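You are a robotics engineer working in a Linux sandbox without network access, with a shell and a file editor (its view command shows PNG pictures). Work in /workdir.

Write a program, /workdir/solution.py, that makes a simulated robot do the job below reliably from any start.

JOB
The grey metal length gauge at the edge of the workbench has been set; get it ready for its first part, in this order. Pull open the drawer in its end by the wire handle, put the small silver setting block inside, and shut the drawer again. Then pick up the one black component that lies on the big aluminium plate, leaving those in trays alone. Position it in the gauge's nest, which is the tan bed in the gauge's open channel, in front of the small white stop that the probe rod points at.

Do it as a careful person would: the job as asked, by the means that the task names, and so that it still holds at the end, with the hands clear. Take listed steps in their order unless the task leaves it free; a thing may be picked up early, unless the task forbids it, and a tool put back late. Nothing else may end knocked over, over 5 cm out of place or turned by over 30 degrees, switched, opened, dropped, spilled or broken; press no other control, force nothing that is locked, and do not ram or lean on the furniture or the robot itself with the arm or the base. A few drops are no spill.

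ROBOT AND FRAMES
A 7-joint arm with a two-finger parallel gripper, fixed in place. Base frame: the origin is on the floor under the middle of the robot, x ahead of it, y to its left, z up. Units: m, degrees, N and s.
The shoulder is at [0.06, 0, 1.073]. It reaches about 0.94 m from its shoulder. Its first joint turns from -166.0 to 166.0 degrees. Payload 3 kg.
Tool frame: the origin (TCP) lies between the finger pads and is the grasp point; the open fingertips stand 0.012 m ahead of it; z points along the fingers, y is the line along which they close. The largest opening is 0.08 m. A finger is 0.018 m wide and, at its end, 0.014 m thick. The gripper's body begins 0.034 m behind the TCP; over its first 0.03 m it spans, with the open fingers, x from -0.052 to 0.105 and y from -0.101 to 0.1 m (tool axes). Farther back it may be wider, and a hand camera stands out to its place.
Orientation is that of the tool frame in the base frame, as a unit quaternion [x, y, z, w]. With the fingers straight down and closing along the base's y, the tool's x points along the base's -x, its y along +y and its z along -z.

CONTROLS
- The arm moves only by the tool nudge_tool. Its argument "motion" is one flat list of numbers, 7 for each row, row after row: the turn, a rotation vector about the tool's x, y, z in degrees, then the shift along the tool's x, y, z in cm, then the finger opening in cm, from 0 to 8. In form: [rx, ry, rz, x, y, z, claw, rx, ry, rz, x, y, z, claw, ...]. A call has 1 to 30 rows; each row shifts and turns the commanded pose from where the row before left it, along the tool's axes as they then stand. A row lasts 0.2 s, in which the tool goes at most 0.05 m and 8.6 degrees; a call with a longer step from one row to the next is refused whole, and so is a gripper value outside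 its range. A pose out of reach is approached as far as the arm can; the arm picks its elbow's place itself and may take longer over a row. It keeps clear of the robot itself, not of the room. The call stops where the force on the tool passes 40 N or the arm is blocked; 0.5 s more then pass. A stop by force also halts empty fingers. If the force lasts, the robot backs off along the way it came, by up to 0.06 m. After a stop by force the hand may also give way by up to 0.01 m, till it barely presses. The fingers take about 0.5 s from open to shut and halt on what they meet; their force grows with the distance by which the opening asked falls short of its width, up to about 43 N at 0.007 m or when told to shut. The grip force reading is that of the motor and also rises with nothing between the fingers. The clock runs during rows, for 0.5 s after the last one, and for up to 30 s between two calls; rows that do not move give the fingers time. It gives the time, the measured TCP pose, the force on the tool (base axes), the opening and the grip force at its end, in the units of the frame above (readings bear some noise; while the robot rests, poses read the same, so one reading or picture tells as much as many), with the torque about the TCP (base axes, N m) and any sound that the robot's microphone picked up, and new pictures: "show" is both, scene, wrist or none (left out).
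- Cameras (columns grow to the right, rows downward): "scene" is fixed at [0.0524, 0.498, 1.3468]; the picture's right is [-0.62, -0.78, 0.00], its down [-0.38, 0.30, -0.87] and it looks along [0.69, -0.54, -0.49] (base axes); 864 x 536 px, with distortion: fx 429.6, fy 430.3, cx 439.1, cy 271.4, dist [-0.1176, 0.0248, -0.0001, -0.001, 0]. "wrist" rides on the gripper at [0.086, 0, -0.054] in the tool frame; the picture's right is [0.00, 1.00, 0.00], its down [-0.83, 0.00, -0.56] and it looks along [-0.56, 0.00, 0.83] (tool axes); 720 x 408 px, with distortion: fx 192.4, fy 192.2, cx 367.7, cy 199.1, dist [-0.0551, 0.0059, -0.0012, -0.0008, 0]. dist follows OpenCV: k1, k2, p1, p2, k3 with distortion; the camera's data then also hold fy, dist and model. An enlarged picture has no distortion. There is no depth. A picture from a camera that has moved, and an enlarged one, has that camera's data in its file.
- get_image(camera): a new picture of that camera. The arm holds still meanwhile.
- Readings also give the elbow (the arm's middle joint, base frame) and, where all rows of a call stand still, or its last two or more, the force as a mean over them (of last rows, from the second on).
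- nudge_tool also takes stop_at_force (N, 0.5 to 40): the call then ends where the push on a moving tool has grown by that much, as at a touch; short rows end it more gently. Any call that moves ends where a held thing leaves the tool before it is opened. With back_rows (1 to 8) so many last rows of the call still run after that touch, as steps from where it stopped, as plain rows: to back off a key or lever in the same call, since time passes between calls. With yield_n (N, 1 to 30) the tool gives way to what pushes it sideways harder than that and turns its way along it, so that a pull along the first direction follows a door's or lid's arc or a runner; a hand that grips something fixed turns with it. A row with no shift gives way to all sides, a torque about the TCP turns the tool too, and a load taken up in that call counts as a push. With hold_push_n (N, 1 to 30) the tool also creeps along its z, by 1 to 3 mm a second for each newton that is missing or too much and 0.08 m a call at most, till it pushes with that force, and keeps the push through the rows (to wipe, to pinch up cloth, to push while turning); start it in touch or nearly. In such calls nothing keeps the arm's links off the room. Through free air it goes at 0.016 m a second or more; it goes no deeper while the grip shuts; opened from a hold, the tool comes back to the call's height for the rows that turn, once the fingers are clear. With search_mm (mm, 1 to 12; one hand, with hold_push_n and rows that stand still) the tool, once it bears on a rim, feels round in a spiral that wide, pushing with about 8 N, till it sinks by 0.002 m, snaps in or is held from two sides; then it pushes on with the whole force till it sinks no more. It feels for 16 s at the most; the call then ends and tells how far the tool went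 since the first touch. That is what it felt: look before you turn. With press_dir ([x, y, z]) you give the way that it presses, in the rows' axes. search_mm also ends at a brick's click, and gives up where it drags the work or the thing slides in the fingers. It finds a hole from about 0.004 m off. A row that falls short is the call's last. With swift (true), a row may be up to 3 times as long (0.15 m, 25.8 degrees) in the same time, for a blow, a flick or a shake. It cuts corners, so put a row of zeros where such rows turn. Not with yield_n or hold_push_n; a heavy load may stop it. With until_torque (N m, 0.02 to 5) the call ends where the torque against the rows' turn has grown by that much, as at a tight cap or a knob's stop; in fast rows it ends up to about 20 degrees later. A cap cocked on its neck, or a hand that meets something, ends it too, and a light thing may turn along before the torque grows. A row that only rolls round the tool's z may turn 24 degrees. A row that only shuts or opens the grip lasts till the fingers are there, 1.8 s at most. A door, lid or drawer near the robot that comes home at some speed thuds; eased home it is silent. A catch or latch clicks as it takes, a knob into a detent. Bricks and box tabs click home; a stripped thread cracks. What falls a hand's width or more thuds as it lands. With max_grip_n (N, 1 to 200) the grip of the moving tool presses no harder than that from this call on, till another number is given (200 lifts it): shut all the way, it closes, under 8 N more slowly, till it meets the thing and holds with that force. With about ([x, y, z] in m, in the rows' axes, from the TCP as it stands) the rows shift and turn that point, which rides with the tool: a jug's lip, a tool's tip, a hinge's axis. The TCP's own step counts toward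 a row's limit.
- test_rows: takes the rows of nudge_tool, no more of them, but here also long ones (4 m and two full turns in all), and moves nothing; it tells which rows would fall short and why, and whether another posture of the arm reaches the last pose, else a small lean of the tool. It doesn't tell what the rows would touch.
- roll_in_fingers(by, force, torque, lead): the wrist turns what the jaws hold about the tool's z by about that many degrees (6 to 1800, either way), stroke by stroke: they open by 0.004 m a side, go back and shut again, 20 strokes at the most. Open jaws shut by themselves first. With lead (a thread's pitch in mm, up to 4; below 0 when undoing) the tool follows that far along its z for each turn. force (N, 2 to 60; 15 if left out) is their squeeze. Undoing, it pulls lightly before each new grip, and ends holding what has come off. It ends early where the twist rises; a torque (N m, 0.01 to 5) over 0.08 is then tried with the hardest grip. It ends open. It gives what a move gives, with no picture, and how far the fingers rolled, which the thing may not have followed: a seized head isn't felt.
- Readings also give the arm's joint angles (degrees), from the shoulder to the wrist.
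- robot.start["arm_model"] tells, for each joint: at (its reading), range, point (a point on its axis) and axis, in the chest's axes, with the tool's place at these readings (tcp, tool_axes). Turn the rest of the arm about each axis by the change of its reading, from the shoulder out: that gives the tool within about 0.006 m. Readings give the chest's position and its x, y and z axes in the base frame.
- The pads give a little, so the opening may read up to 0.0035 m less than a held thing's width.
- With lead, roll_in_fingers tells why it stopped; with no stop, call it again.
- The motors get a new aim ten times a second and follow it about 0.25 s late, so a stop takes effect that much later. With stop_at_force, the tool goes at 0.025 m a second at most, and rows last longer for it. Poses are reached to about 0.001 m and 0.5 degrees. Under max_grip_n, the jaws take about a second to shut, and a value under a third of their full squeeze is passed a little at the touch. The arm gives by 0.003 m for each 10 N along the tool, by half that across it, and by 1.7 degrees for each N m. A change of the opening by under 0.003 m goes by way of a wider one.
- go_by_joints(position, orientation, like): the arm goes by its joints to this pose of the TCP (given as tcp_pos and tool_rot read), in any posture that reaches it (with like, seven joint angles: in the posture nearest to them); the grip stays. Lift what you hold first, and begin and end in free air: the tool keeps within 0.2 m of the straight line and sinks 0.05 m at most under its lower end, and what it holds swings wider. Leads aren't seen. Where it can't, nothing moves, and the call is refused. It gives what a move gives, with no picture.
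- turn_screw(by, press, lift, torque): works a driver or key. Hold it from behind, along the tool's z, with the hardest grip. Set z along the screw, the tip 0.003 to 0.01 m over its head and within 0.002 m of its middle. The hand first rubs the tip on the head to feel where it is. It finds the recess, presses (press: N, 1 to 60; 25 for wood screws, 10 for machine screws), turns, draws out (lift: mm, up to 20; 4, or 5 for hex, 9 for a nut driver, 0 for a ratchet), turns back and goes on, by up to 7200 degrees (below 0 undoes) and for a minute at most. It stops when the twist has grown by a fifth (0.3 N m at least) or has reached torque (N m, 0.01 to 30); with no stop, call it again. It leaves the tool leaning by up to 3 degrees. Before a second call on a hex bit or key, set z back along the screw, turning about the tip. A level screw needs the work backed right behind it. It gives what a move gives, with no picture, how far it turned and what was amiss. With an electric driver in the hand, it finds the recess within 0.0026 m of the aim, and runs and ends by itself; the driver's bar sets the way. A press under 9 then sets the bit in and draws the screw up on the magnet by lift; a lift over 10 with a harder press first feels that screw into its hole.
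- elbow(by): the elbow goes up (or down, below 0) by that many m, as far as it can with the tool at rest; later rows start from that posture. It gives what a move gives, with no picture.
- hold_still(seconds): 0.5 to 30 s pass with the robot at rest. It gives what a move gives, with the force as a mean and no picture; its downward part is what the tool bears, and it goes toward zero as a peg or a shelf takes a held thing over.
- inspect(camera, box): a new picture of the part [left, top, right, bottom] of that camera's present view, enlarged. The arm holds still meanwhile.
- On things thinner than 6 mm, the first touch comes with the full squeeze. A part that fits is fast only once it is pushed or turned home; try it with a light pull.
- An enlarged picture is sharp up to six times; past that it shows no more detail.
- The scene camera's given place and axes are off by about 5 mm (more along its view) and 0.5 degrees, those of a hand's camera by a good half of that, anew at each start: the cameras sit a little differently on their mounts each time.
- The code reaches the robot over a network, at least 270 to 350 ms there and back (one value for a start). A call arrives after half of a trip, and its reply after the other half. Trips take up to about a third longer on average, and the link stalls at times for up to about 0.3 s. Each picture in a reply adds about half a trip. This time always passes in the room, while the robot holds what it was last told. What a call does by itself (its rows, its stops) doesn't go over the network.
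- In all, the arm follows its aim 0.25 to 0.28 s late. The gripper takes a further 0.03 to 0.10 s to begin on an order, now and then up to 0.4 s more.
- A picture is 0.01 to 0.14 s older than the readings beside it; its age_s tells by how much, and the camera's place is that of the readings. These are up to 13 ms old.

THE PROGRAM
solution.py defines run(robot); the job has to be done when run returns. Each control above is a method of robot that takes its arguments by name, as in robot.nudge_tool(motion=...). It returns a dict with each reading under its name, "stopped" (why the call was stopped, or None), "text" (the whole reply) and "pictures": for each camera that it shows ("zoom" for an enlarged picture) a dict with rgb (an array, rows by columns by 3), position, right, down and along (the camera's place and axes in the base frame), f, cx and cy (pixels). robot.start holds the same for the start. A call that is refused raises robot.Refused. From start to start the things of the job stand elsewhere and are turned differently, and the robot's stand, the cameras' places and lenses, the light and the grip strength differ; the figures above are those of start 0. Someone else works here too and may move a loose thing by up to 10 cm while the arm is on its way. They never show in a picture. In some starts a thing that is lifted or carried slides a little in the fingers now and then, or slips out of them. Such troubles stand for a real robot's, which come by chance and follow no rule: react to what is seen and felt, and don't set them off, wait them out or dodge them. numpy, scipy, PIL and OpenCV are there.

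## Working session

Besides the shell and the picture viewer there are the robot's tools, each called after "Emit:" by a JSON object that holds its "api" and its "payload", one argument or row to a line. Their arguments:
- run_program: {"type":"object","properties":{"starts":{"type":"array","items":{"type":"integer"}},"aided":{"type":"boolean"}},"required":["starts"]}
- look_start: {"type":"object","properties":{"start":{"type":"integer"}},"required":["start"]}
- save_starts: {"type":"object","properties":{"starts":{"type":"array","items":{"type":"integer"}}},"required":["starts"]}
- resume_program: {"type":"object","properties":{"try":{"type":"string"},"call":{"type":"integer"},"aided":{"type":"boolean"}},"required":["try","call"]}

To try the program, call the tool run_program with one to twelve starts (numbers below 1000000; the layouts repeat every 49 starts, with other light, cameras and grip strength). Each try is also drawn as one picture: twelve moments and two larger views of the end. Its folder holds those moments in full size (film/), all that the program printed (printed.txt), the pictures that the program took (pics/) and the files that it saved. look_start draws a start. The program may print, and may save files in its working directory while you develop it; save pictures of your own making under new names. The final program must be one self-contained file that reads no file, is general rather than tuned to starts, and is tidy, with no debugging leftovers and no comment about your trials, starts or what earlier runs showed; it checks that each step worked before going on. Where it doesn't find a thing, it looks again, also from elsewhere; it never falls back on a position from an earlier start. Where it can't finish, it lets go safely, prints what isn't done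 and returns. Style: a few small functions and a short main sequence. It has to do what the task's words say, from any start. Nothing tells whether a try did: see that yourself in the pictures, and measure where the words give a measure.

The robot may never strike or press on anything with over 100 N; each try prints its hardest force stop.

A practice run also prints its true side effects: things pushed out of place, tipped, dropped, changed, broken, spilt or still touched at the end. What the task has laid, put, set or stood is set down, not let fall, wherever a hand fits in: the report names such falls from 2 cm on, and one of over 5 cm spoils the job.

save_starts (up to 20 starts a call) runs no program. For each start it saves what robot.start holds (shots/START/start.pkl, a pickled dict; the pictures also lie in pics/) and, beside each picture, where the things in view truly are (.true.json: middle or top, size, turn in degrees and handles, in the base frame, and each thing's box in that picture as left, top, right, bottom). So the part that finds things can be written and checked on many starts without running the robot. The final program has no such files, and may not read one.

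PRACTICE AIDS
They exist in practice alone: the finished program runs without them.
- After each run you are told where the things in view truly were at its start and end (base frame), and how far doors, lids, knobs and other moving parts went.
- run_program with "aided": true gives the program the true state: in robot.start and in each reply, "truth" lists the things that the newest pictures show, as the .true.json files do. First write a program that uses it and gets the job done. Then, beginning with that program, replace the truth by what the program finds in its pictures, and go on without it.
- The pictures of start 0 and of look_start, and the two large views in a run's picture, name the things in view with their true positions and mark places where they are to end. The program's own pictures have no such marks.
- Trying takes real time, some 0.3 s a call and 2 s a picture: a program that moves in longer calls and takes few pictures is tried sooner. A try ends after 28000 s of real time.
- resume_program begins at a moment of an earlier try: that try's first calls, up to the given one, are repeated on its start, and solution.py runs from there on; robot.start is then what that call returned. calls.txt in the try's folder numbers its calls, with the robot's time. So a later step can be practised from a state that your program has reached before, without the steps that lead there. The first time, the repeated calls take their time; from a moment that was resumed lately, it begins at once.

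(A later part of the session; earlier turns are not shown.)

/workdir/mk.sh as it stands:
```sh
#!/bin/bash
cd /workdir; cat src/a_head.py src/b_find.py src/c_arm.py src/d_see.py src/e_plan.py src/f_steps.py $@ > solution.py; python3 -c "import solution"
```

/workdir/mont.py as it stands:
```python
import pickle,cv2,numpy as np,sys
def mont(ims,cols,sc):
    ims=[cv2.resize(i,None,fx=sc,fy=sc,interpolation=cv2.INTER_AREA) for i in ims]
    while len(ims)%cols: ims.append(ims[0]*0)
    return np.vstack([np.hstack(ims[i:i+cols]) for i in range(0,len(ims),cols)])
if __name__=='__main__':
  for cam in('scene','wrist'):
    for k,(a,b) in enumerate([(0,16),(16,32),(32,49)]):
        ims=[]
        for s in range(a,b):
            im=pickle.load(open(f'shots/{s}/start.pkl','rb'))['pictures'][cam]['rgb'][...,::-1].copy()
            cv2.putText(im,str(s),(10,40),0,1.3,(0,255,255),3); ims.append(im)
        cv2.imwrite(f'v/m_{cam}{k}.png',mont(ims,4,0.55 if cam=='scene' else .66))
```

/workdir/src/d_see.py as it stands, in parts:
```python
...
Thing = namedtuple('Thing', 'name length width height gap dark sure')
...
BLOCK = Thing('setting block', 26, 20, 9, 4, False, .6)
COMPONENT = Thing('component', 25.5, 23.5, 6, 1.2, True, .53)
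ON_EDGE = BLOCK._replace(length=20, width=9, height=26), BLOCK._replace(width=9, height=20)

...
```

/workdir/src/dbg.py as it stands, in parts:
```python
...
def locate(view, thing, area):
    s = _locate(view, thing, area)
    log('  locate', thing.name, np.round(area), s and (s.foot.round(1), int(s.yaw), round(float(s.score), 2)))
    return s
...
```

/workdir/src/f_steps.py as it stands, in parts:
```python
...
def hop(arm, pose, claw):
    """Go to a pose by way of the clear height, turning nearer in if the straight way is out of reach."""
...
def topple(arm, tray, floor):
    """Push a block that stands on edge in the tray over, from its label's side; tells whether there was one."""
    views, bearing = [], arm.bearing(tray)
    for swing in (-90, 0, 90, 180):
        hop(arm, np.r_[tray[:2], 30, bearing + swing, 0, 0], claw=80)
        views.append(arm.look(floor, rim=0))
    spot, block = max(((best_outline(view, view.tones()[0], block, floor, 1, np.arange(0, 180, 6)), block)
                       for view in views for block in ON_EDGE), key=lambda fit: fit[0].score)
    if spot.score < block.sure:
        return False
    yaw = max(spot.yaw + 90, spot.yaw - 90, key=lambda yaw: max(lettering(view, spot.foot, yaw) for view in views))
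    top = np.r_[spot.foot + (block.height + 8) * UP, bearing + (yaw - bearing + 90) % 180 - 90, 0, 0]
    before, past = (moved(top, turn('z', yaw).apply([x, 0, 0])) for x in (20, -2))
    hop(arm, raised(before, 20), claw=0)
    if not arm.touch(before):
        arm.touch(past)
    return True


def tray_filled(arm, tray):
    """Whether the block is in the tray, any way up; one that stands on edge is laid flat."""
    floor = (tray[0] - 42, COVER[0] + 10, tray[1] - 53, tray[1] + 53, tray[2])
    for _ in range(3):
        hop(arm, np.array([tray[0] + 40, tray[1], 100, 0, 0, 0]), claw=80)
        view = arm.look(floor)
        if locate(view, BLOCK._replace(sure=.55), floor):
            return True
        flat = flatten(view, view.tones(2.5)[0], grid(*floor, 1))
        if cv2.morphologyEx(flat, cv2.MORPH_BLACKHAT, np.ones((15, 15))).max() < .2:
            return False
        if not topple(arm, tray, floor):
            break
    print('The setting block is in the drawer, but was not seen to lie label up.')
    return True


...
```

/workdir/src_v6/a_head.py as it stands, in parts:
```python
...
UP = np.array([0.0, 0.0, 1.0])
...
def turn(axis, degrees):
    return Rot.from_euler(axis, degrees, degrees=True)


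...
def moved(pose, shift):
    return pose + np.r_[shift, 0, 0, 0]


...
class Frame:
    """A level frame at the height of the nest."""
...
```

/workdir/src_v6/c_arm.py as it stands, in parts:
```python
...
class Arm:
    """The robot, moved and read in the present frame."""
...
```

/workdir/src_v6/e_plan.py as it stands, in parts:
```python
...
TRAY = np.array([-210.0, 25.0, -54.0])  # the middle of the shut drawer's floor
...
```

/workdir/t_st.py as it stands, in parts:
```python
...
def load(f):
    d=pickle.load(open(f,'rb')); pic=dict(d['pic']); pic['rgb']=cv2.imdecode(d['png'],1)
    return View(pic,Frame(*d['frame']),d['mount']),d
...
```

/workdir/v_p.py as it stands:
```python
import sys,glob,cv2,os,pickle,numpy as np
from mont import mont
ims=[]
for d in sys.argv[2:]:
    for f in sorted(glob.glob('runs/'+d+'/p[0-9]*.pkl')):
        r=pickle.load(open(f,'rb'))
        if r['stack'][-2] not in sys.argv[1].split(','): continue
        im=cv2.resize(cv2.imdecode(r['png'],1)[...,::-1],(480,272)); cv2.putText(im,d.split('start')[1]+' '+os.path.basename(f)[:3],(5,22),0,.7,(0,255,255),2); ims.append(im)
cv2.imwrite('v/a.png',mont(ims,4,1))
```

View /workdir/v/a.png

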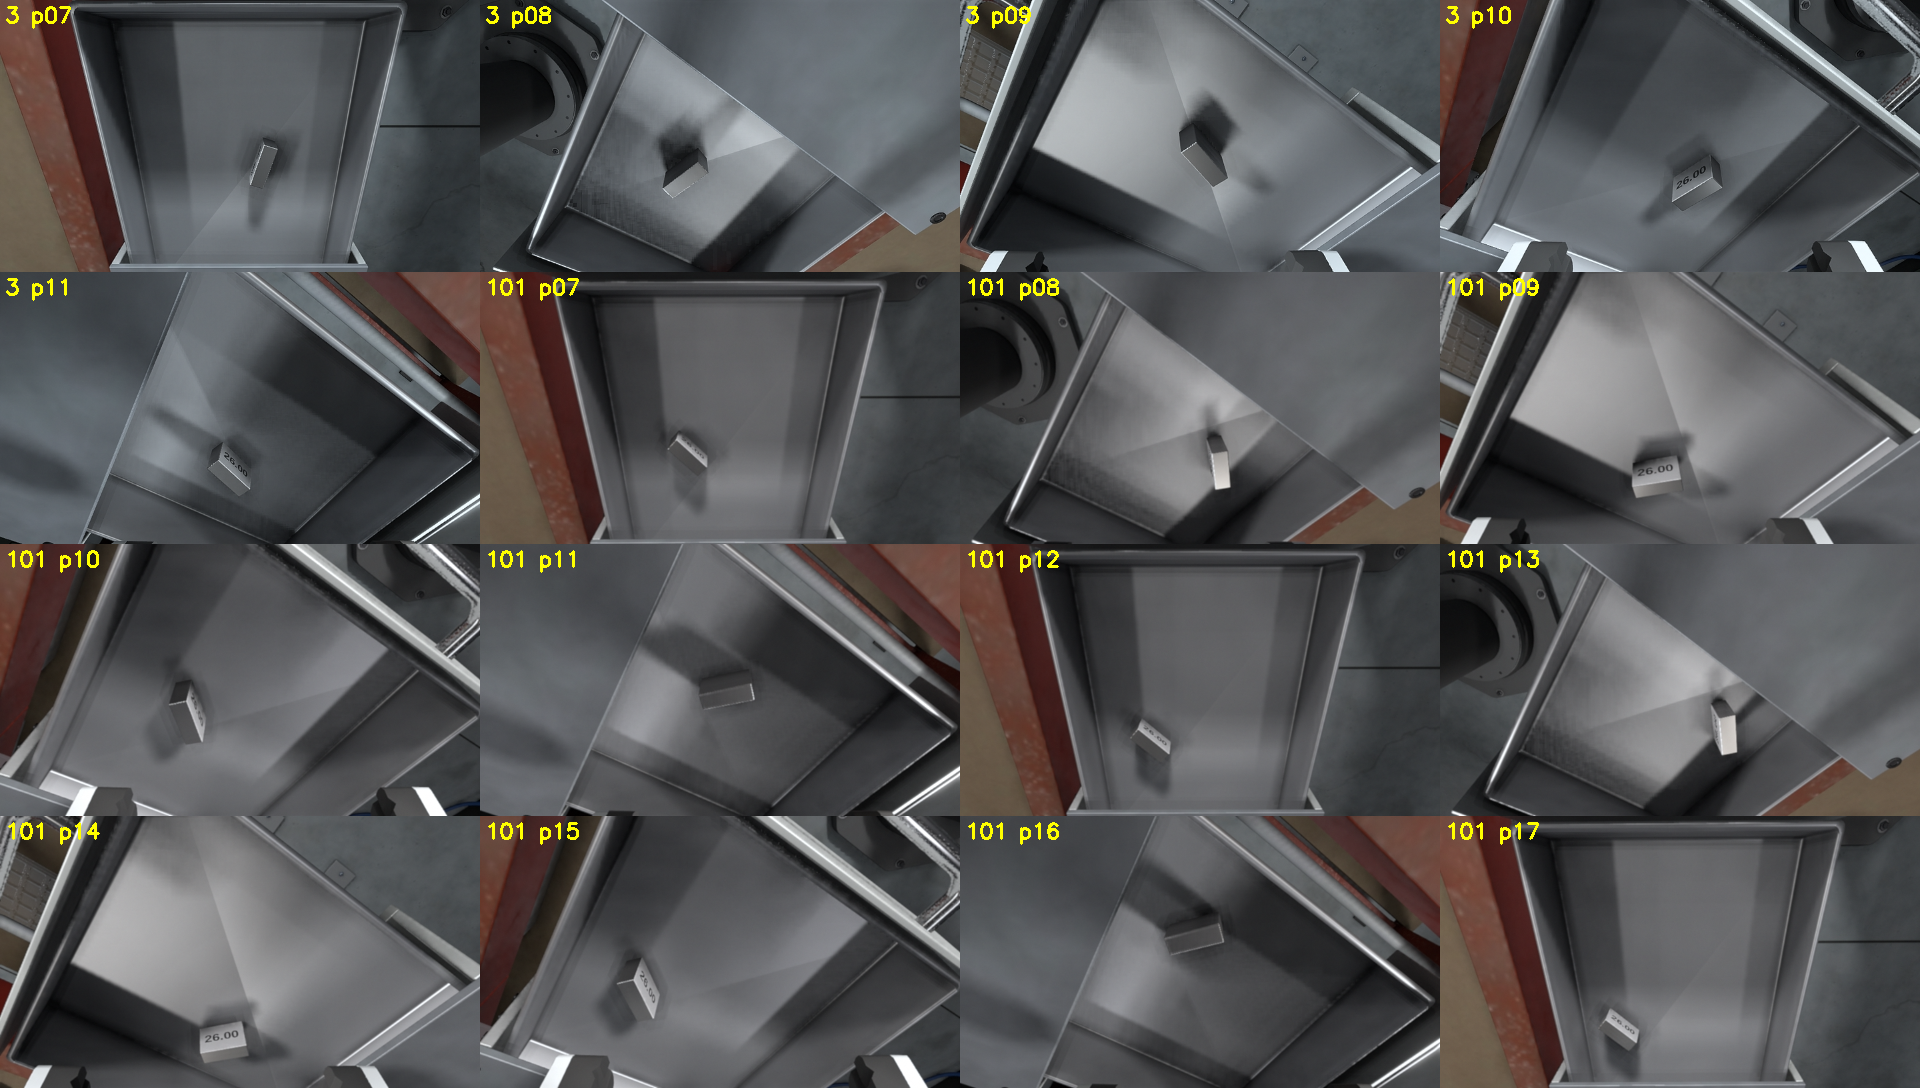

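```bash
cd /workdir && python3 - <<'EOF'
f=open('src/f_steps.py').read()
f=f.replace("if locate(view, BLOCK._replace(sure=.55), floor):","if locate(view, BLOCK, floor):")
f=f.replace("""    top = np.r_[spot.foot + (block.height + 8) * UP, bearing + (yaw - bearing + 90) % 180 - 90, 0, 0]
    before, past = (moved(top, turn('z', yaw).apply([x, 0, 0])) for x in (20, -2))
""","""    top = np.r_[spot.foot + block.height * UP, bearing + (yaw - bearing + 90) % 180 - 90, 0, 0]
    before, past = (moved(top, turn('z', yaw).apply(shift)) for shift in ([19, 0, 2], [-2, 0, 16]))  # rising
""")
open('src/f_steps.py','w').write(f)
d=open('src/d_see.py').read()
d=d.replace("ON_EDGE = BLOCK._replace(length=20, width=9, height=26), BLOCK._replace(width=9, height=20)","ON_EDGE = Thing('block on end', 20, 9, 26, 4, False, .5), Thing('block on its side', 26, 9, 20, 4, False, .5)")
open('src/d_see.py','w').write(d)
import pickle
for r in ('071_start3','071_start101','070_start3'):
    p=pickle.load(open(f'runs/{r}/p07.pkl','rb')); print(r,p['frame'],p['mount'].round(2))
EOF
for r in 071_start3 071_start101 070_start3; do grep "pic 7" runs/$r/log.txt; done
cat > src/x_rep.py <<'EOF'

def _run(robot):
    robot.start['pictures']['wrist'] = robot._r.get_image(camera='wrist')['pictures']['wrist']
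    arm = Arm(robot); arm.frame = Frame(650, -405, 0)
    print(tray_filled(arm, TRAY - [130, 0, 0]))
EOF
./mk.sh src/dbg.py src/x_rep.py
```

```text
071_start3 (np.float64(650.090470371702), np.float64(-404.3495794357112), np.float64(0.08498562609556667)) [-0.44  0.9   0.36 -0.18  0.04  0.04]
071_start101 (np.float64(650.5418927001542), np.float64(-405.3410794863561), np.float64(-0.10055381409926936)) [-3.34  0.55 -4.48 -0.3   0.01  0.04]
070_start3 (np.float64(650.1645331903052), np.float64(-404.39446436142015), np.float64(0.06675558640479569)) [-0.68  0.79  0.12 -0.22  0.09  0.06]
  [60] pic 7 tray_filled
  [60] pic 7 tray_filled
  [60] pic 7 tray_filled
```

Emit:
{"api": "resume_program", "payload": {
  "try": "071_start3",
  "call": 59
}}

```text
start 3: the program ran to its end; ended at 315 s after 79 calls; force stops 0; side effects: none; picture: runs/072_start3/film.png
truly, at the start (base frame, m): gauge drawer middle [0.454, -0.381, 0.79], slid to 0.0 (shut 0.0, open 0.15); setting block middle [0.409, -0.361, 0.837], turned 107.0 degrees; gauge drawer tray top [0.44, -0.381, 0.778], turned 0.0 degrees; finished component middle [0.712, -0.62, 0.868], turned -85.0 degrees; gauge nest top [0.65, -0.405, 0.832], turned 0.0 degrees; steel rod middle [0.571, -0.386, 0.836], turned 0.0 degrees; finished component middle [0.485, -0.496, 0.824], turned 0.0 degrees; finished component middle [0.485, -0.496, 0.807], turned 0.0 degrees; finished component middle [0.452, -0.538, 0.824], turned -1.0 degrees; finished component middle [0.485, -0.539, 0.824], turned 1.0 degrees; finished component middle [0.518, -0.496, 0.807], turned 1.0 degrees; finished component middle [0.518, -0.539, 0.824], turned -1.0 degrees; finished component middle [0.452, -0.581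, 0.824], turned 1.0 degrees; thin air tube middle [0.652, -0.296, 0.821]; finished component middle [0.485, -0.582, 0.824], turned -2.0 degrees; finished component middle [0.551, -0.539, 0.824], turned 0.0 degrees
truly, at the end (base frame, m): gauge drawer middle [0.325, -0.381, 0.79], slid to 0.1292 (shut 0.0, open 0.15); setting block middle [0.336, -0.335, 0.783], turned 162.0 degrees; gauge drawer tray top [0.311, -0.381, 0.778], turned 0.0 degrees; gauge nest top [0.65, -0.405, 0.832], turned 0.0 degrees; steel rod middle [0.571, -0.386, 0.836], turned 0.0 degrees; finished component middle [0.551, -0.539, 0.824], turned 0.0 degrees; blister tray middle [0.518, -0.603, 0.822], turned 0.0 degrees; blister tray middle [0.518, -0.603, 0.805], turned 0.0 degrees; blister tray middle [0.518, -0.602, 0.839], turned 0.0 degrees; blister tray middle [0.517, -0.603, 0.788], turned 0.0 degrees; thin air tube middle [0.652, -0.296, 0.821]; finished component middle [0.584, -0.582, 0.824], turned 1.0 degrees; gauge probe middle [0.731, -0.405, 0.836], slid to -0.0 (shut 0.0, open 0.036)
truly, parts that move: gauge drawer slides from 0 (shut) to 150 (open) mm: 0 at the start, 0 to 129.2 on the way, 129.2 at the end; reset button slides from 0 (shut) to 4 (open) mm: -0 at the start, -0 to -0 on the way, -0 at the end; gauge button slides from 0 (shut) to 4 (open) mm: -0 at the start, -0 to -0 on the way, -0 at the end; gauge probe slides from 0 (shut) to 36 (open) mm: -0 at the start, -0 to -0 on the way, -0 at the end
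The setting block is in the drawer, but was not seen to lie label up.
True
```

Emit:
{"api": "resume_program", "payload": {
  "try": "070_start3",
  "call": 59
}}

```text
start 3: the program ran to its end; ended at 189 s after 32 calls; force stops 0; side effects: none; picture: runs/073_start3/film.png
truly, at the start (base frame, m): gauge drawer middle [0.454, -0.381, 0.79], slid to 0.0 (shut 0.0, open 0.15); setting block middle [0.409, -0.361, 0.837], turned 107.0 degrees; gauge drawer tray top [0.44, -0.381, 0.778], turned 0.0 degrees; finished component middle [0.712, -0.62, 0.868], turned -85.0 degrees; gauge nest top [0.65, -0.405, 0.832], turned 0.0 degrees; steel rod middle [0.571, -0.386, 0.836], turned 0.0 degrees; finished component middle [0.485, -0.496, 0.824], turned 0.0 degrees; finished component middle [0.485, -0.496, 0.807], turned 0.0 degrees; finished component middle [0.452, -0.538, 0.824], turned -1.0 degrees; finished component middle [0.485, -0.539, 0.824], turned 1.0 degrees; finished component middle [0.518, -0.496, 0.807], turned 1.0 degrees; finished component middle [0.518, -0.539, 0.824], turned -1.0 degrees; finished component middle [0.452, -0.581, 0.824], turned 1.0 degrees; thin air tube middle [0.652, -0.296, 0.821]; finished component middle [0.485, -0.582, 0.824], turned -2.0 degrees; finished component middle [0.551, -0.539, 0.824], turned 0.0 degrees
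truly, at the end (base frame, m): gauge drawer middle [0.324, -0.381, 0.79], slid to 0.1301 (shut 0.0, open 0.15); setting block middle [0.32, -0.354, 0.783], turned -132.0 degrees; gauge drawer tray top [0.31, -0.381, 0.778], turned 0.0 degrees; gauge nest top [0.65, -0.405, 0.832], turned 0.0 degrees; finished component middle [0.485, -0.496, 0.807], turned 0.0 degrees; finished component middle [0.452, -0.538, 0.824], turned -1.0 degrees; finished component middle [0.485, -0.539, 0.824], turned 1.0 degrees; finished component middle [0.518, -0.496, 0.807], turned 1.0 degrees; steel rod middle [0.571, -0.386, 0.836], turned 0.0 degrees; finished component middle [0.452, -0.581, 0.824], turned 1.0 degrees; finished component middle [0.485, -0.582, 0.824], turned -2.0 degrees; finished component middle [0.453, -0.624, 0.841], turned -1.0 degrees; blister tray middle [0.518, -0.602, 0.839], turned 0.0 degrees; blister tray middle [0.518, -0.603, 0.822], turned 0.0 degrees; blister tray middle [0.518, -0.603, 0.805], turned 0.0 degrees; blister tray middle [0.517, -0.603, 0.788], turned 0.0 degrees
truly, parts that move: gauge drawer slides from 0 (shut) to 150 (open) mm: 0 at the start, 0 to 130.2 on the way, 130.1 at the end; reset button slides from 0 (shut) to 4 (open) mm: -0 at the start, -0 to -0 on the way, -0 at the end; gauge button slides from 0 (shut) to 4 (open) mm: -0 at the start, -0 to -0 on the way, -0 at the end
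True
```

Emit:
{"api": "resume_program", "payload": {
  "try": "071_start101",
  "call": 59
}}

```text
start 101: the program ran to its end; ended at 184 s after 31 calls; force stops 0; side effects: none; picture: runs/074_start101/film.png
truly, at the start (base frame, m): gauge drawer middle [0.454, -0.381, 0.79], slid to 0.0 (shut 0.0, open 0.15); setting block middle [0.409, -0.361, 0.837], turned 107.0 degrees; finished component middle [0.712, -0.62, 0.868], turned -85.0 degrees; gauge nest top [0.65, -0.405, 0.832], turned 0.0 degrees; steel rod middle [0.571, -0.386, 0.836], turned 0.0 degrees; finished component middle [0.485, -0.496, 0.824], turned 0.0 degrees; finished component middle [0.452, -0.538, 0.824], turned -1.0 degrees; finished component middle [0.485, -0.496, 0.807], turned 0.0 degrees; finished component middle [0.485, -0.539, 0.824], turned 1.0 degrees; finished component middle [0.518, -0.496, 0.807], turned 1.0 degrees; finished component middle [0.518, -0.539, 0.824], turned -1.0 degrees; finished component middle [0.452, -0.581, 0.824], turned 1.0 degrees; finished component middle [0.485, -0.582, 0.824], turned -2.0 degrees; finished component middle [0.551, -0.539, 0.824], turned 0.0 degrees; finished component middle [0.453, -0.624, 0.841], turned -1.0 degrees; thin air tube middle [0.652, -0.296, 0.821]
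truly, at the end (base frame, m): gauge drawer middle [0.324, -0.381, 0.79], slid to 0.1302 (shut 0.0, open 0.15); setting block middle [0.352, -0.416, 0.783], turned 48.0 degrees; gauge drawer tray top [0.31, -0.381, 0.778], turned 0.0 degrees; gauge nest top [0.65, -0.405, 0.832], turned 0.0 degrees; finished component middle [0.485, -0.496, 0.824], turned 0.0 degrees; finished component middle [0.485, -0.496, 0.807], turned 0.0 degrees; finished component middle [0.452, -0.538, 0.824], turned -1.0 degrees; finished component middle [0.485, -0.539, 0.824], turned 1.0 degrees; finished component middle [0.518, -0.496, 0.807], turned 1.0 degrees; steel rod middle [0.571, -0.386, 0.836], turned 0.0 degrees; finished component middle [0.452, -0.581, 0.824], turned 1.0 degrees; finished component middle [0.518, -0.539, 0.824], turned -1.0 degrees; finished component middle [0.485, -0.582, 0.824], turned -2.0 degrees; finished component middle [0.551, -0.539, 0.824], turned 0.0 degrees; finished component middle [0.453, -0.624, 0.841], turned -1.0 degrees; reset button middle [0.216, -0.617, 0.837], slid to -0.0 (shut 0.0, open 0.004)
truly, parts that move: gauge drawer slides from 0 (shut) to 150 (open) mm: 0 at the start, 0 to 130.7 on the way, 130.2 at the end; reset button slides from 0 (shut) to 4 (open) mm: -0 at the start, -0 to -0 on the way, -0 at the end; gauge button slides from 0 (shut) to 4 (open) mm: -0 at the start, -0 to -0 on the way, -0 at the end; nip button slides from 0 (shut) to 4 (open) mm: -0 at the start, -0 to -0 on the way, -0 at the end; bench power switch turns from 0 (shut) to 90 (open) degrees: 90 at the start, 90 to 90 on the way, 90 at the end
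True
```

```bash
cd /workdir && grep -v miss runs/072_start3/log.txt | grep -E "coarse|TRAY|w0\.|locate" | cut -c1-110; python3 v_p.py tray_filled 072_start3 073_start3 074_start101
```

```text
  coarse 0.31 [-382.  -28.  -54.]
  locate setting block [-382. -262.  -28.   78.  -54.] None
  TRAY 0.59
  coarse 0.48 [-323.   42.  -54.]
  coarse 0.53 [-324.   40.  -54.]
  coarse 0.40 [-317.   53.  -54.]
  coarse 0.50 [-382.   11.  -54.]
  coarse 0.52 [-336.   31.  -54.]
  coarse 0.49 [-329.   35.  -54.]
  coarse 0.47 [-323.   26.  -54.]
  coarse 0.53 [-325.   30.  -54.]
  [22] nudge t161 [-328.7   22.   165.5] [-107.8    0.2    0. ] F [ 0.3 -1.2  0.6] w0.0/20 [-29 -10 -26 140  -
  [23] nudge t163 [-329.1   21.    19.6] [-107.8   -0.2   -0.1] F [ 0.2  0.  -0.1] w0.0/20 [-29  11 -25 144  1
  [24] nudge t170 [-329.    22.5   -9.8] [-107.8   -0.1   -0.1] F [-0.7  0.5 -0.3] w0.0/21 [-31  16 -22 144  1
  [25] nudge t176 [-330.7   22.1  -31.1] [-107.8   -0.1   -0.1] F [-0.1 -0.8 -0.5] w0.0/20 [-33  20 -19 143  1
  [26] nudge t181 [-323.3   42.3  -18.8] [-108.4   -0.1   -0.1] F [ 0.2 -0.1  0.7] w0.0/20 [-30  16 -21 146  1
  [27] nudge t184 [-324.    42.1  163.5] [-108.4    0.    -0.2] F [-0.5  0.8 -1. ] w0.0/21 [-26 -12 -28 143  -
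  coarse 0.33 [-323.   44.  -54.]
  locate setting block [-382. -262.  -28.   78.  -54.] None
  TRAY 0.61
  coarse 0.51 [-321.   49.  -54.]
  coarse 0.57 [-323.   47.  -54.]
  coarse 0.43 [-354.   68.  -54.]
  coarse 0.52 [-382.   10.  -54.]
  coarse 0.53 [-333.   38.  -54.]
  coarse 0.53 [-327.   41.  -54.]
  coarse 0.49 [-321.   35.  -54.]
  coarse 0.53 [-323.   43.  -54.]
  [48] nudge t229 [-329.9   29.2  164.9] [-108.    -0.4   -0.1] F [-0.4 -0.4 -0.3] w0.0/20 [-22 -11 -33 141  -
  [49] nudge t231 [-329.4   27.8   19.1] [-108.    -0.1    0.1] F [ 0.  -0.5  0.1] w0.0/20 [-22  11 -31 145  1
  [50] nudge t238 [-328.8   28.3  -10.5] [-107.8   -0.     0.2] F [ 0.6 -1.1 -0.3] w0.0/20 [-25  16 -27 144  2
  [51] nudge t243 [-328.5   28.9  -32. ] [-107.8   -0.     0.2] F [ 1.4 -0.1  0.5] w0.0/20 [-28  20 -23 144  2
  [52] nudge t249 [-321.9   49.1  -19. ] [-108.1    0.2   -0.1] F [-0.1  0.   0.2] w0.0/20 [-23  16 -26 147  2
  [53] nudge t251 [-321.9   48.8  163.4] [-108.1    0.2   -0.1] F [ 0.1 -0.1  0.5] w0.0/20 [-19 -14 -34 144 -1
  coarse 0.34 [-320.   53.  -54.]
  locate setting block [-382. -262.  -28.   78.  -54.] None
  TRAY 0.62
  coarse 0.50 [-319.   57.  -54.]
  coarse 0.55 [-319.   56.  -54.]
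  coarse 0.43 [-332.   56.  -54.]
  coarse 0.51 [-382.   10.  -54.]
  coarse 0.54 [-330.   46.  -54.]
  coarse 0.57 [-324.   49.  -54.]
  coarse 0.53 [-312.   41.  -54.]
  coarse 0.58 [-320.   52.  -54.]
  [74] nudge t295 [-327.    34.5  165.3] [-108.1   -0.3   -0.2] F [-1.1  0.1 -0.1] w0.0/20 [-15 -13 -40 142 -1
  [75] nudge t297 [-326.3   32.4   20.8] [-107.8    0.1    0.1] F [0.8 0.2 1.2] w0.0/20 [-15  12 -38 146  16  
  [76] nudge t304 [-326.7   33.4   -9.5] [-107.8    0.1   -0.1] F [-0.1 -0.1  0.1] w0.0/20 [-16  17 -34 145  2
  [77] nudge t309 [-327.1   32.7  -32.7] [-107.8    0.1   -0.1] F [ 0.3  0.5 -0.2] w0.0/20 [-20  21 -30 144  3
  [78] nudge t315 [-319.8   52.5  -19.3] [-107.7    0.1   -0.1] F [0.7 0.1 1.3] w0.0/21 [-15  18 -33 146  28  
```

View /workdir/v/a.png

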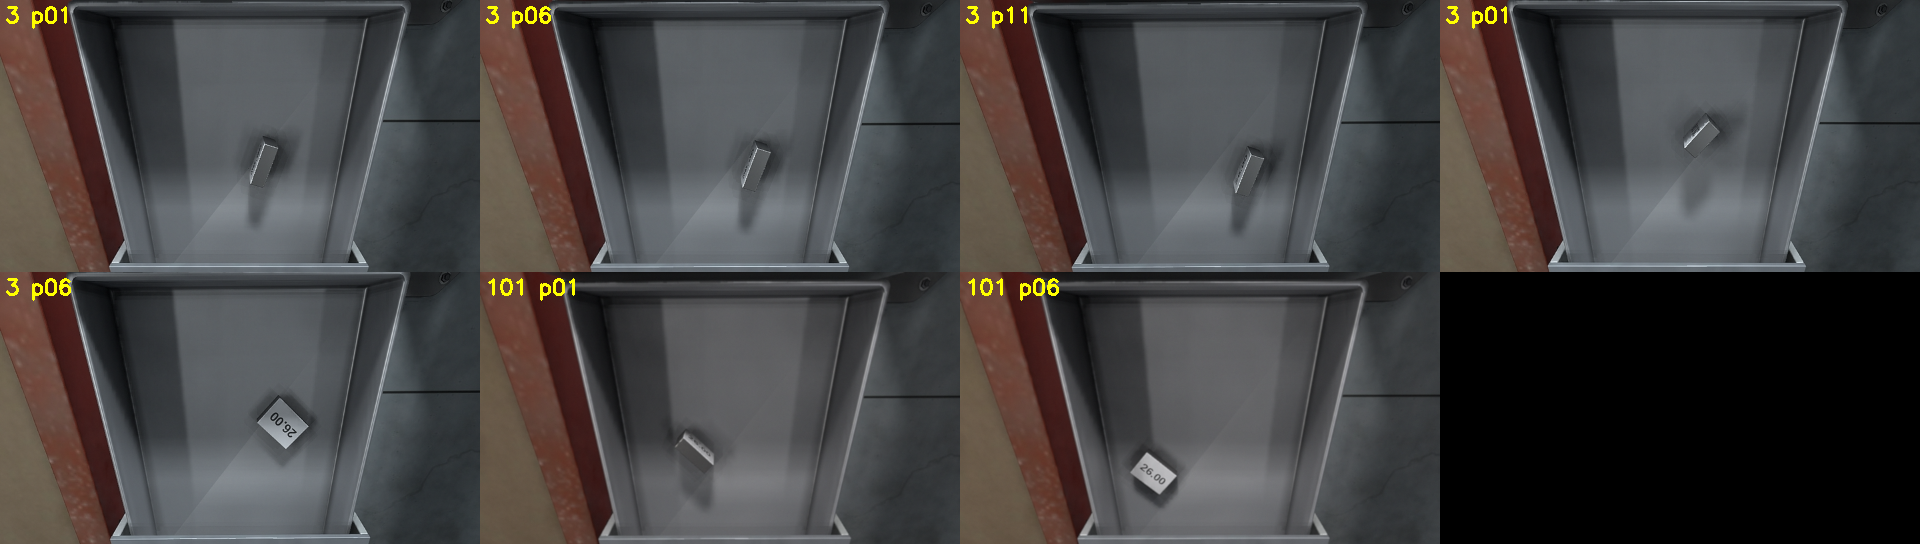

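```bash
cd /workdir && sed -i 's/(\[19, 0, 2\], \[-2, 0, 16\])/([19, 0, -1], [-7, 0, 16])/' src/f_steps.py && grep -n "19, 0" src/f_steps.py && ./mk.sh src/dbg.py src/x_rep.py
```

```text
179:    before, past = (moved(top, turn('z', yaw).apply(shift)) for shift in ([19, 0, -1], [-7, 0, 16]))  # rising
```

Emit:
{"api": "resume_program", "payload": {
  "try": "071_start3",
  "call": 59
}}

```text
start 3: the program ran to its end; ended at 298 s after 77 calls; force stops 0; side effects: setting block tipped; picture: runs/075_start3/film.png
truly, at the start (base frame, m): gauge drawer middle [0.454, -0.381, 0.79], slid to 0.0 (shut 0.0, open 0.15); setting block middle [0.409, -0.361, 0.837], turned 107.0 degrees; gauge drawer tray top [0.44, -0.381, 0.778], turned 0.0 degrees; finished component middle [0.712, -0.62, 0.868], turned -85.0 degrees; gauge nest top [0.65, -0.405, 0.832], turned 0.0 degrees; steel rod middle [0.571, -0.386, 0.836], turned 0.0 degrees; finished component middle [0.485, -0.496, 0.824], turned 0.0 degrees; finished component middle [0.485, -0.496, 0.807], turned 0.0 degrees; finished component middle [0.452, -0.538, 0.824], turned -1.0 degrees; finished component middle [0.485, -0.539, 0.824], turned 1.0 degrees; finished component middle [0.518, -0.496, 0.807], turned 1.0 degrees; finished component middle [0.518, -0.539, 0.824], turned -1.0 degrees; finished component middle [0.452, -0.581, 0.824], turned 1.0 degrees; thin air tube middle [0.652, -0.296, 0.821]; finished component middle [0.485, -0.582, 0.824], turned -2.0 degrees; finished component middle [0.551, -0.539, 0.824], turned 0.0 degrees
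truly, at the end (base frame, m): gauge drawer middle [0.325, -0.381, 0.79], slid to 0.1292 (shut 0.0, open 0.15); setting block middle [0.325, -0.366, 0.789], turned 162.0 degrees; gauge drawer tray top [0.311, -0.381, 0.778], turned 0.0 degrees; gauge nest top [0.65, -0.405, 0.832], turned 0.0 degrees; finished component middle [0.518, -0.539, 0.824], turned -1.0 degrees; steel rod middle [0.571, -0.386, 0.836], turned 0.0 degrees; finished component middle [0.551, -0.539, 0.824], turned 0.0 degrees; blister tray middle [0.518, -0.603, 0.805], turned 0.0 degrees; blister tray middle [0.517, -0.603, 0.788], turned 0.0 degrees; blister tray middle [0.518, -0.603, 0.822], turned 0.0 degrees; blister tray middle [0.518, -0.602, 0.839], turned 0.0 degrees; finished component middle [0.584, -0.582, 0.824], turned 1.0 degrees; thin air tube middle [0.652, -0.296, 0.821]; gauge probe middle [0.731, -0.405, 0.836], slid to -0.0 (shut 0.0, open 0.036)
truly, parts that move: gauge drawer slides from 0 (shut) to 150 (open) mm: 0 at the start, 0 to 129.2 on the way, 129.2 at the end; reset button slides from 0 (shut) to 4 (open) mm: -0 at the start, -0 to -0 on the way, -0 at the end; gauge probe slides from 0 (shut) to 36 (open) mm: -0 at the start, -0 to -0 on the way, -0 at the end
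The setting block is in the drawer, but was not seen to lie label up.
True
```

Emit:
{"api": "resume_program", "payload": {
  "try": "071_start101",
  "call": 59
}}

```text
start 101: the program ran to its end; ended at 293 s after 76 calls; force stops 0; side effects: setting block tipped; picture: runs/076_start101/film.png
truly, at the start (base frame, m): gauge drawer middle [0.454, -0.381, 0.79], slid to 0.0 (shut 0.0, open 0.15); setting block middle [0.409, -0.361, 0.837], turned 107.0 degrees; finished component middle [0.712, -0.62, 0.868], turned -85.0 degrees; gauge nest top [0.65, -0.405, 0.832], turned 0.0 degrees; steel rod middle [0.571, -0.386, 0.836], turned 0.0 degrees; finished component middle [0.485, -0.496, 0.824], turned 0.0 degrees; finished component middle [0.452, -0.538, 0.824], turned -1.0 degrees; finished component middle [0.485, -0.496, 0.807], turned 0.0 degrees; finished component middle [0.485, -0.539, 0.824], turned 1.0 degrees; finished component middle [0.518, -0.496, 0.807], turned 1.0 degrees; finished component middle [0.518, -0.539, 0.824], turned -1.0 degrees; finished component middle [0.452, -0.581, 0.824], turned 1.0 degrees; finished component middle [0.485, -0.582, 0.824], turned -2.0 degrees; finished component middle [0.551, -0.539, 0.824], turned 0.0 degrees; finished component middle [0.453, -0.624, 0.841], turned -1.0 degrees; thin air tube middle [0.652, -0.296, 0.821]
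truly, at the end (base frame, m): gauge drawer middle [0.324, -0.381, 0.79], slid to 0.1302 (shut 0.0, open 0.15); setting block middle [0.334, -0.4, 0.789], turned 45.0 degrees; gauge drawer tray top [0.31, -0.381, 0.778], turned 0.0 degrees; gauge nest top [0.65, -0.405, 0.832], turned 0.0 degrees; finished component middle [0.485, -0.496, 0.807], turned 0.0 degrees; finished component middle [0.485, -0.496, 0.824], turned 0.0 degrees; finished component middle [0.452, -0.538, 0.824], turned -1.0 degrees; finished component middle [0.485, -0.539, 0.824], turned 1.0 degrees; finished component middle [0.518, -0.496, 0.807], turned 1.0 degrees; finished component middle [0.452, -0.581, 0.824], turned 1.0 degrees; finished component middle [0.518, -0.539, 0.824], turned -1.0 degrees; steel rod middle [0.571, -0.386, 0.836], turned 0.0 degrees; finished component middle [0.485, -0.582, 0.824], turned -2.0 degrees; reset button middle [0.216, -0.617, 0.837], slid to -0.0 (shut 0.0, open 0.004); finished component middle [0.453, -0.624, 0.841], turned -1.0 degrees; finished component middle [0.551, -0.539, 0.824], turned 0.0 degrees
truly, parts that move: gauge drawer slides from 0 (shut) to 150 (open) mm: 0 at the start, 0 to 130.2 on the way, 130.2 at the end; reset button slides from 0 (shut) to 4 (open) mm: -0 at the start, -0 to -0 on the way, -0 at the end; gauge button slides from 0 (shut) to 4 (open) mm: -0 at the start, -0 to -0 on the way, -0 at the end
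The setting block is in the drawer, but was not seen to lie label up.
True
```

```bash
cd /workdir && grep -v miss runs/076_start101/log.txt | grep -E "w0\.[0-9]" | cut -c1-170 | head -6;  grep -v miss runs/075_start3/log.txt | grep -E "w0\.[0-9]" | cut -c1-170 | head -6
```

```text
  [22] nudge t158 [-328.9   15.9  164.7] [-42.1  -0.3  -0.1] F [-0.2  0.2  0.8] w0.0/25 [  51   24 -108  138   29   54  -35]  
  [23] nudge t160 [-330.    16.1   21.5] [-41.9  -0.2  -0.2] F [ 1.4 -0.4 -0.4] w0.0/25 [  8  23 -60 142  38  33 -41]  
  [24] nudge t167 [-328.6   15.6   -9.8] [-41.9  -0.1  -0.3] F [0.1 0.2 0. ] w0.0/25 [  2  27 -52 140  45  30 -46]  
  [25] nudge t173 [-328.2   15.   -33. ] [-41.8   0.1   0. ] F [-0.1 -0.5 -0.3] w0.0/25 [ -3  30 -46 139  49  28 -49] stopped in row 26: the force on the tool changed by 
  [26] nudge t175 [-329.1   15.   163.5] [-41.8   0.1   0. ] F [0.1 0.6 0.5] w0.0/25 [  53   22 -110  138   26   52  -34]  
  [47] nudge t218 [-326.9   15.8  165.3] [-42.5  -0.4  -0. ] F [0.8 0.  0.6] w0.0/24 [  49   25 -107  137   30   55  -36]  
  [22] nudge t160 [-330.9   22.5  165.1] [-108.2    0.3    0.1] F [-0.1  0.1  0.7] w0.1/20 [-30 -10 -25 141  -6  48  57]  
  [23] nudge t162 [-329.6   21.9   19.3] [-108.    -0.2   -0.1] F [ 0.4 -0.6 -0.7] w0.1/21 [-30  11 -24 144  10  26  44]  
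  [24] nudge t169 [-329.7   22.6   -9.7] [-108.    -0.1   -0.1] F [-0.1 -0.3  0.1] w0.1/20 [-32  16 -21 144  16  22  41]  
  [25] nudge t175 [-329.7   23.2  -33.1] [-107.8   -0.1    0.1] F [-1.1  0.1  2.5] w0.1/21 [-34  20 -18 143  19  19  38] stopped in row 25: the force on the tool changed 
  [26] nudge t177 [-331.4   21.8  165.5] [-107.8   -0.2   -0. ] F [ 0.8 -0.5 -0.5] w0.1/20 [-28 -10 -28 140  -6  49  56]  
  [47] nudge t222 [-325.4   45.7  164.2] [-110.5    0.3   -0.2] F [-0.9  0.1  0.9] w0.0/21 [-27 -13 -27 143  -8  48  63]  
```

```bash
cd /workdir && sed -i 's/(\[19, 0, -1\], \[-7, 0, 16\]))  # rising/([19, 0, 2], [-2, 0, 16]))/' src/f_steps.py && python3 - <<'EOF'
f=open('src/f_steps.py').read()
f=f.replace('''    """Push a block that stands on edge in the tray over, from its label's side; tells whether there was one."""''','''    """Lay a block that stands on edge in the tray flat, by a rising push on its label; tells whether there was one."""''')
f=f.replace('''    for _ in range(3):
        hop(arm, np.array([tray[0] + 40''','''    for _ in range(4):
        hop(arm, np.array([tray[0] + 40''')
open('src/f_steps.py','w').write(f)
EOF
./mk.sh && awk 'length>120' solution.py; diff final_d.py solution.py; python3 -m pyflakes solution.py 2>&1 | head; cp solution.py final_e.py; md5sum solution.py; wc -l solution.py
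```

```text
308a309
> ON_EDGE = Thing('block on end', 20, 9, 26, 4, False, .5), Thing('block on its side', 26, 9, 20, 4, False, .5)
363a365,372
> def lettering(view, foot, yaw):
>     """How clearly the label shows on the side of a block on edge that faces this way."""
>     face = foot + grid(-17, -6, -7, 7, 4.5, .25) @ turn('ZY', [yaw, 90]).as_matrix().T
>     flat = flatten(view, view.tones()[0], face)
>     facing = (view.eye - foot) @ turn('z', yaw).apply([1, 0, 0]) > 30
>     return facing * cv2.morphologyEx(flat, cv2.MORPH_BLACKHAT, np.ones((9, 9))).mean()
> 
> 
690a700,718
> def topple(arm, tray, floor):
>     """Lay a block that stands on edge in the tray flat, by a rising push on its label; tells whether there was one."""
>     views, bearing = [], arm.bearing(tray)
>     for swing in (-90, 0, 90, 180):
>         hop(arm, np.r_[tray[:2], 30, bearing + swing, 0, 0], claw=80)
>         views.append(arm.look(floor, rim=0))
>     spot, block = max(((best_outline(view, view.tones()[0], block, floor, 1, np.arange(0, 180, 6)), block)
>                        for view in views for block in ON_EDGE), key=lambda fit: fit[0].score)
>     if spot.score < block.sure:
>         return False
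>     yaw = max(spot.yaw + 90, spot.yaw - 90, key=lambda yaw: max(lettering(view, spot.foot, yaw) for view in views))
>     top = np.r_[spot.foot + block.height * UP, bearing + (yaw - bearing + 90) % 180 - 90, 0, 0]
>     before, past = (moved(top, turn('z', yaw).apply(shift)) for shift in ([19, 0, 2], [-2, 0, 16]))
>     hop(arm, raised(before, 20), claw=0)
>     if not arm.touch(before):
>         arm.touch(past)
>     return True
> 
> 
692c720
<     """Whether something lies on the tray's plain floor, any way up."""
---
>     """Whether the block is in the tray, any way up; one that stands on edge is laid flat."""
694,697c722,733
<     hop(arm, np.array([tray[0] + 40, tray[1], 100, 0, 0, 0]), claw=80)
<     view = arm.look(floor)
<     flat = flatten(view, view.tones(2.5)[0], grid(*floor, 1))
<     return cv2.morphologyEx(flat, cv2.MORPH_BLACKHAT, np.ones((15, 15))).max() > .2
---
>     for _ in range(4):
>         hop(arm, np.array([tray[0] + 40, tray[1], 100, 0, 0, 0]), claw=80)
>         view = arm.look(floor)
>         if locate(view, BLOCK, floor):
>             return True
>         flat = flatten(view, view.tones(2.5)[0], grid(*floor, 1))
>         if cv2.morphologyEx(flat, cv2.MORPH_BLACKHAT, np.ones((15, 15))).max() < .2:
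>             return False
>         if not topple(arm, tray, floor):
>             break
>     print('The setting block is in the drawer, but was not seen to lie label up.')
>     return True
python3.13: No module named pyflakes
04059e59e31375cb8b645b3e4a252b14  solution.py
776 solution.py
```

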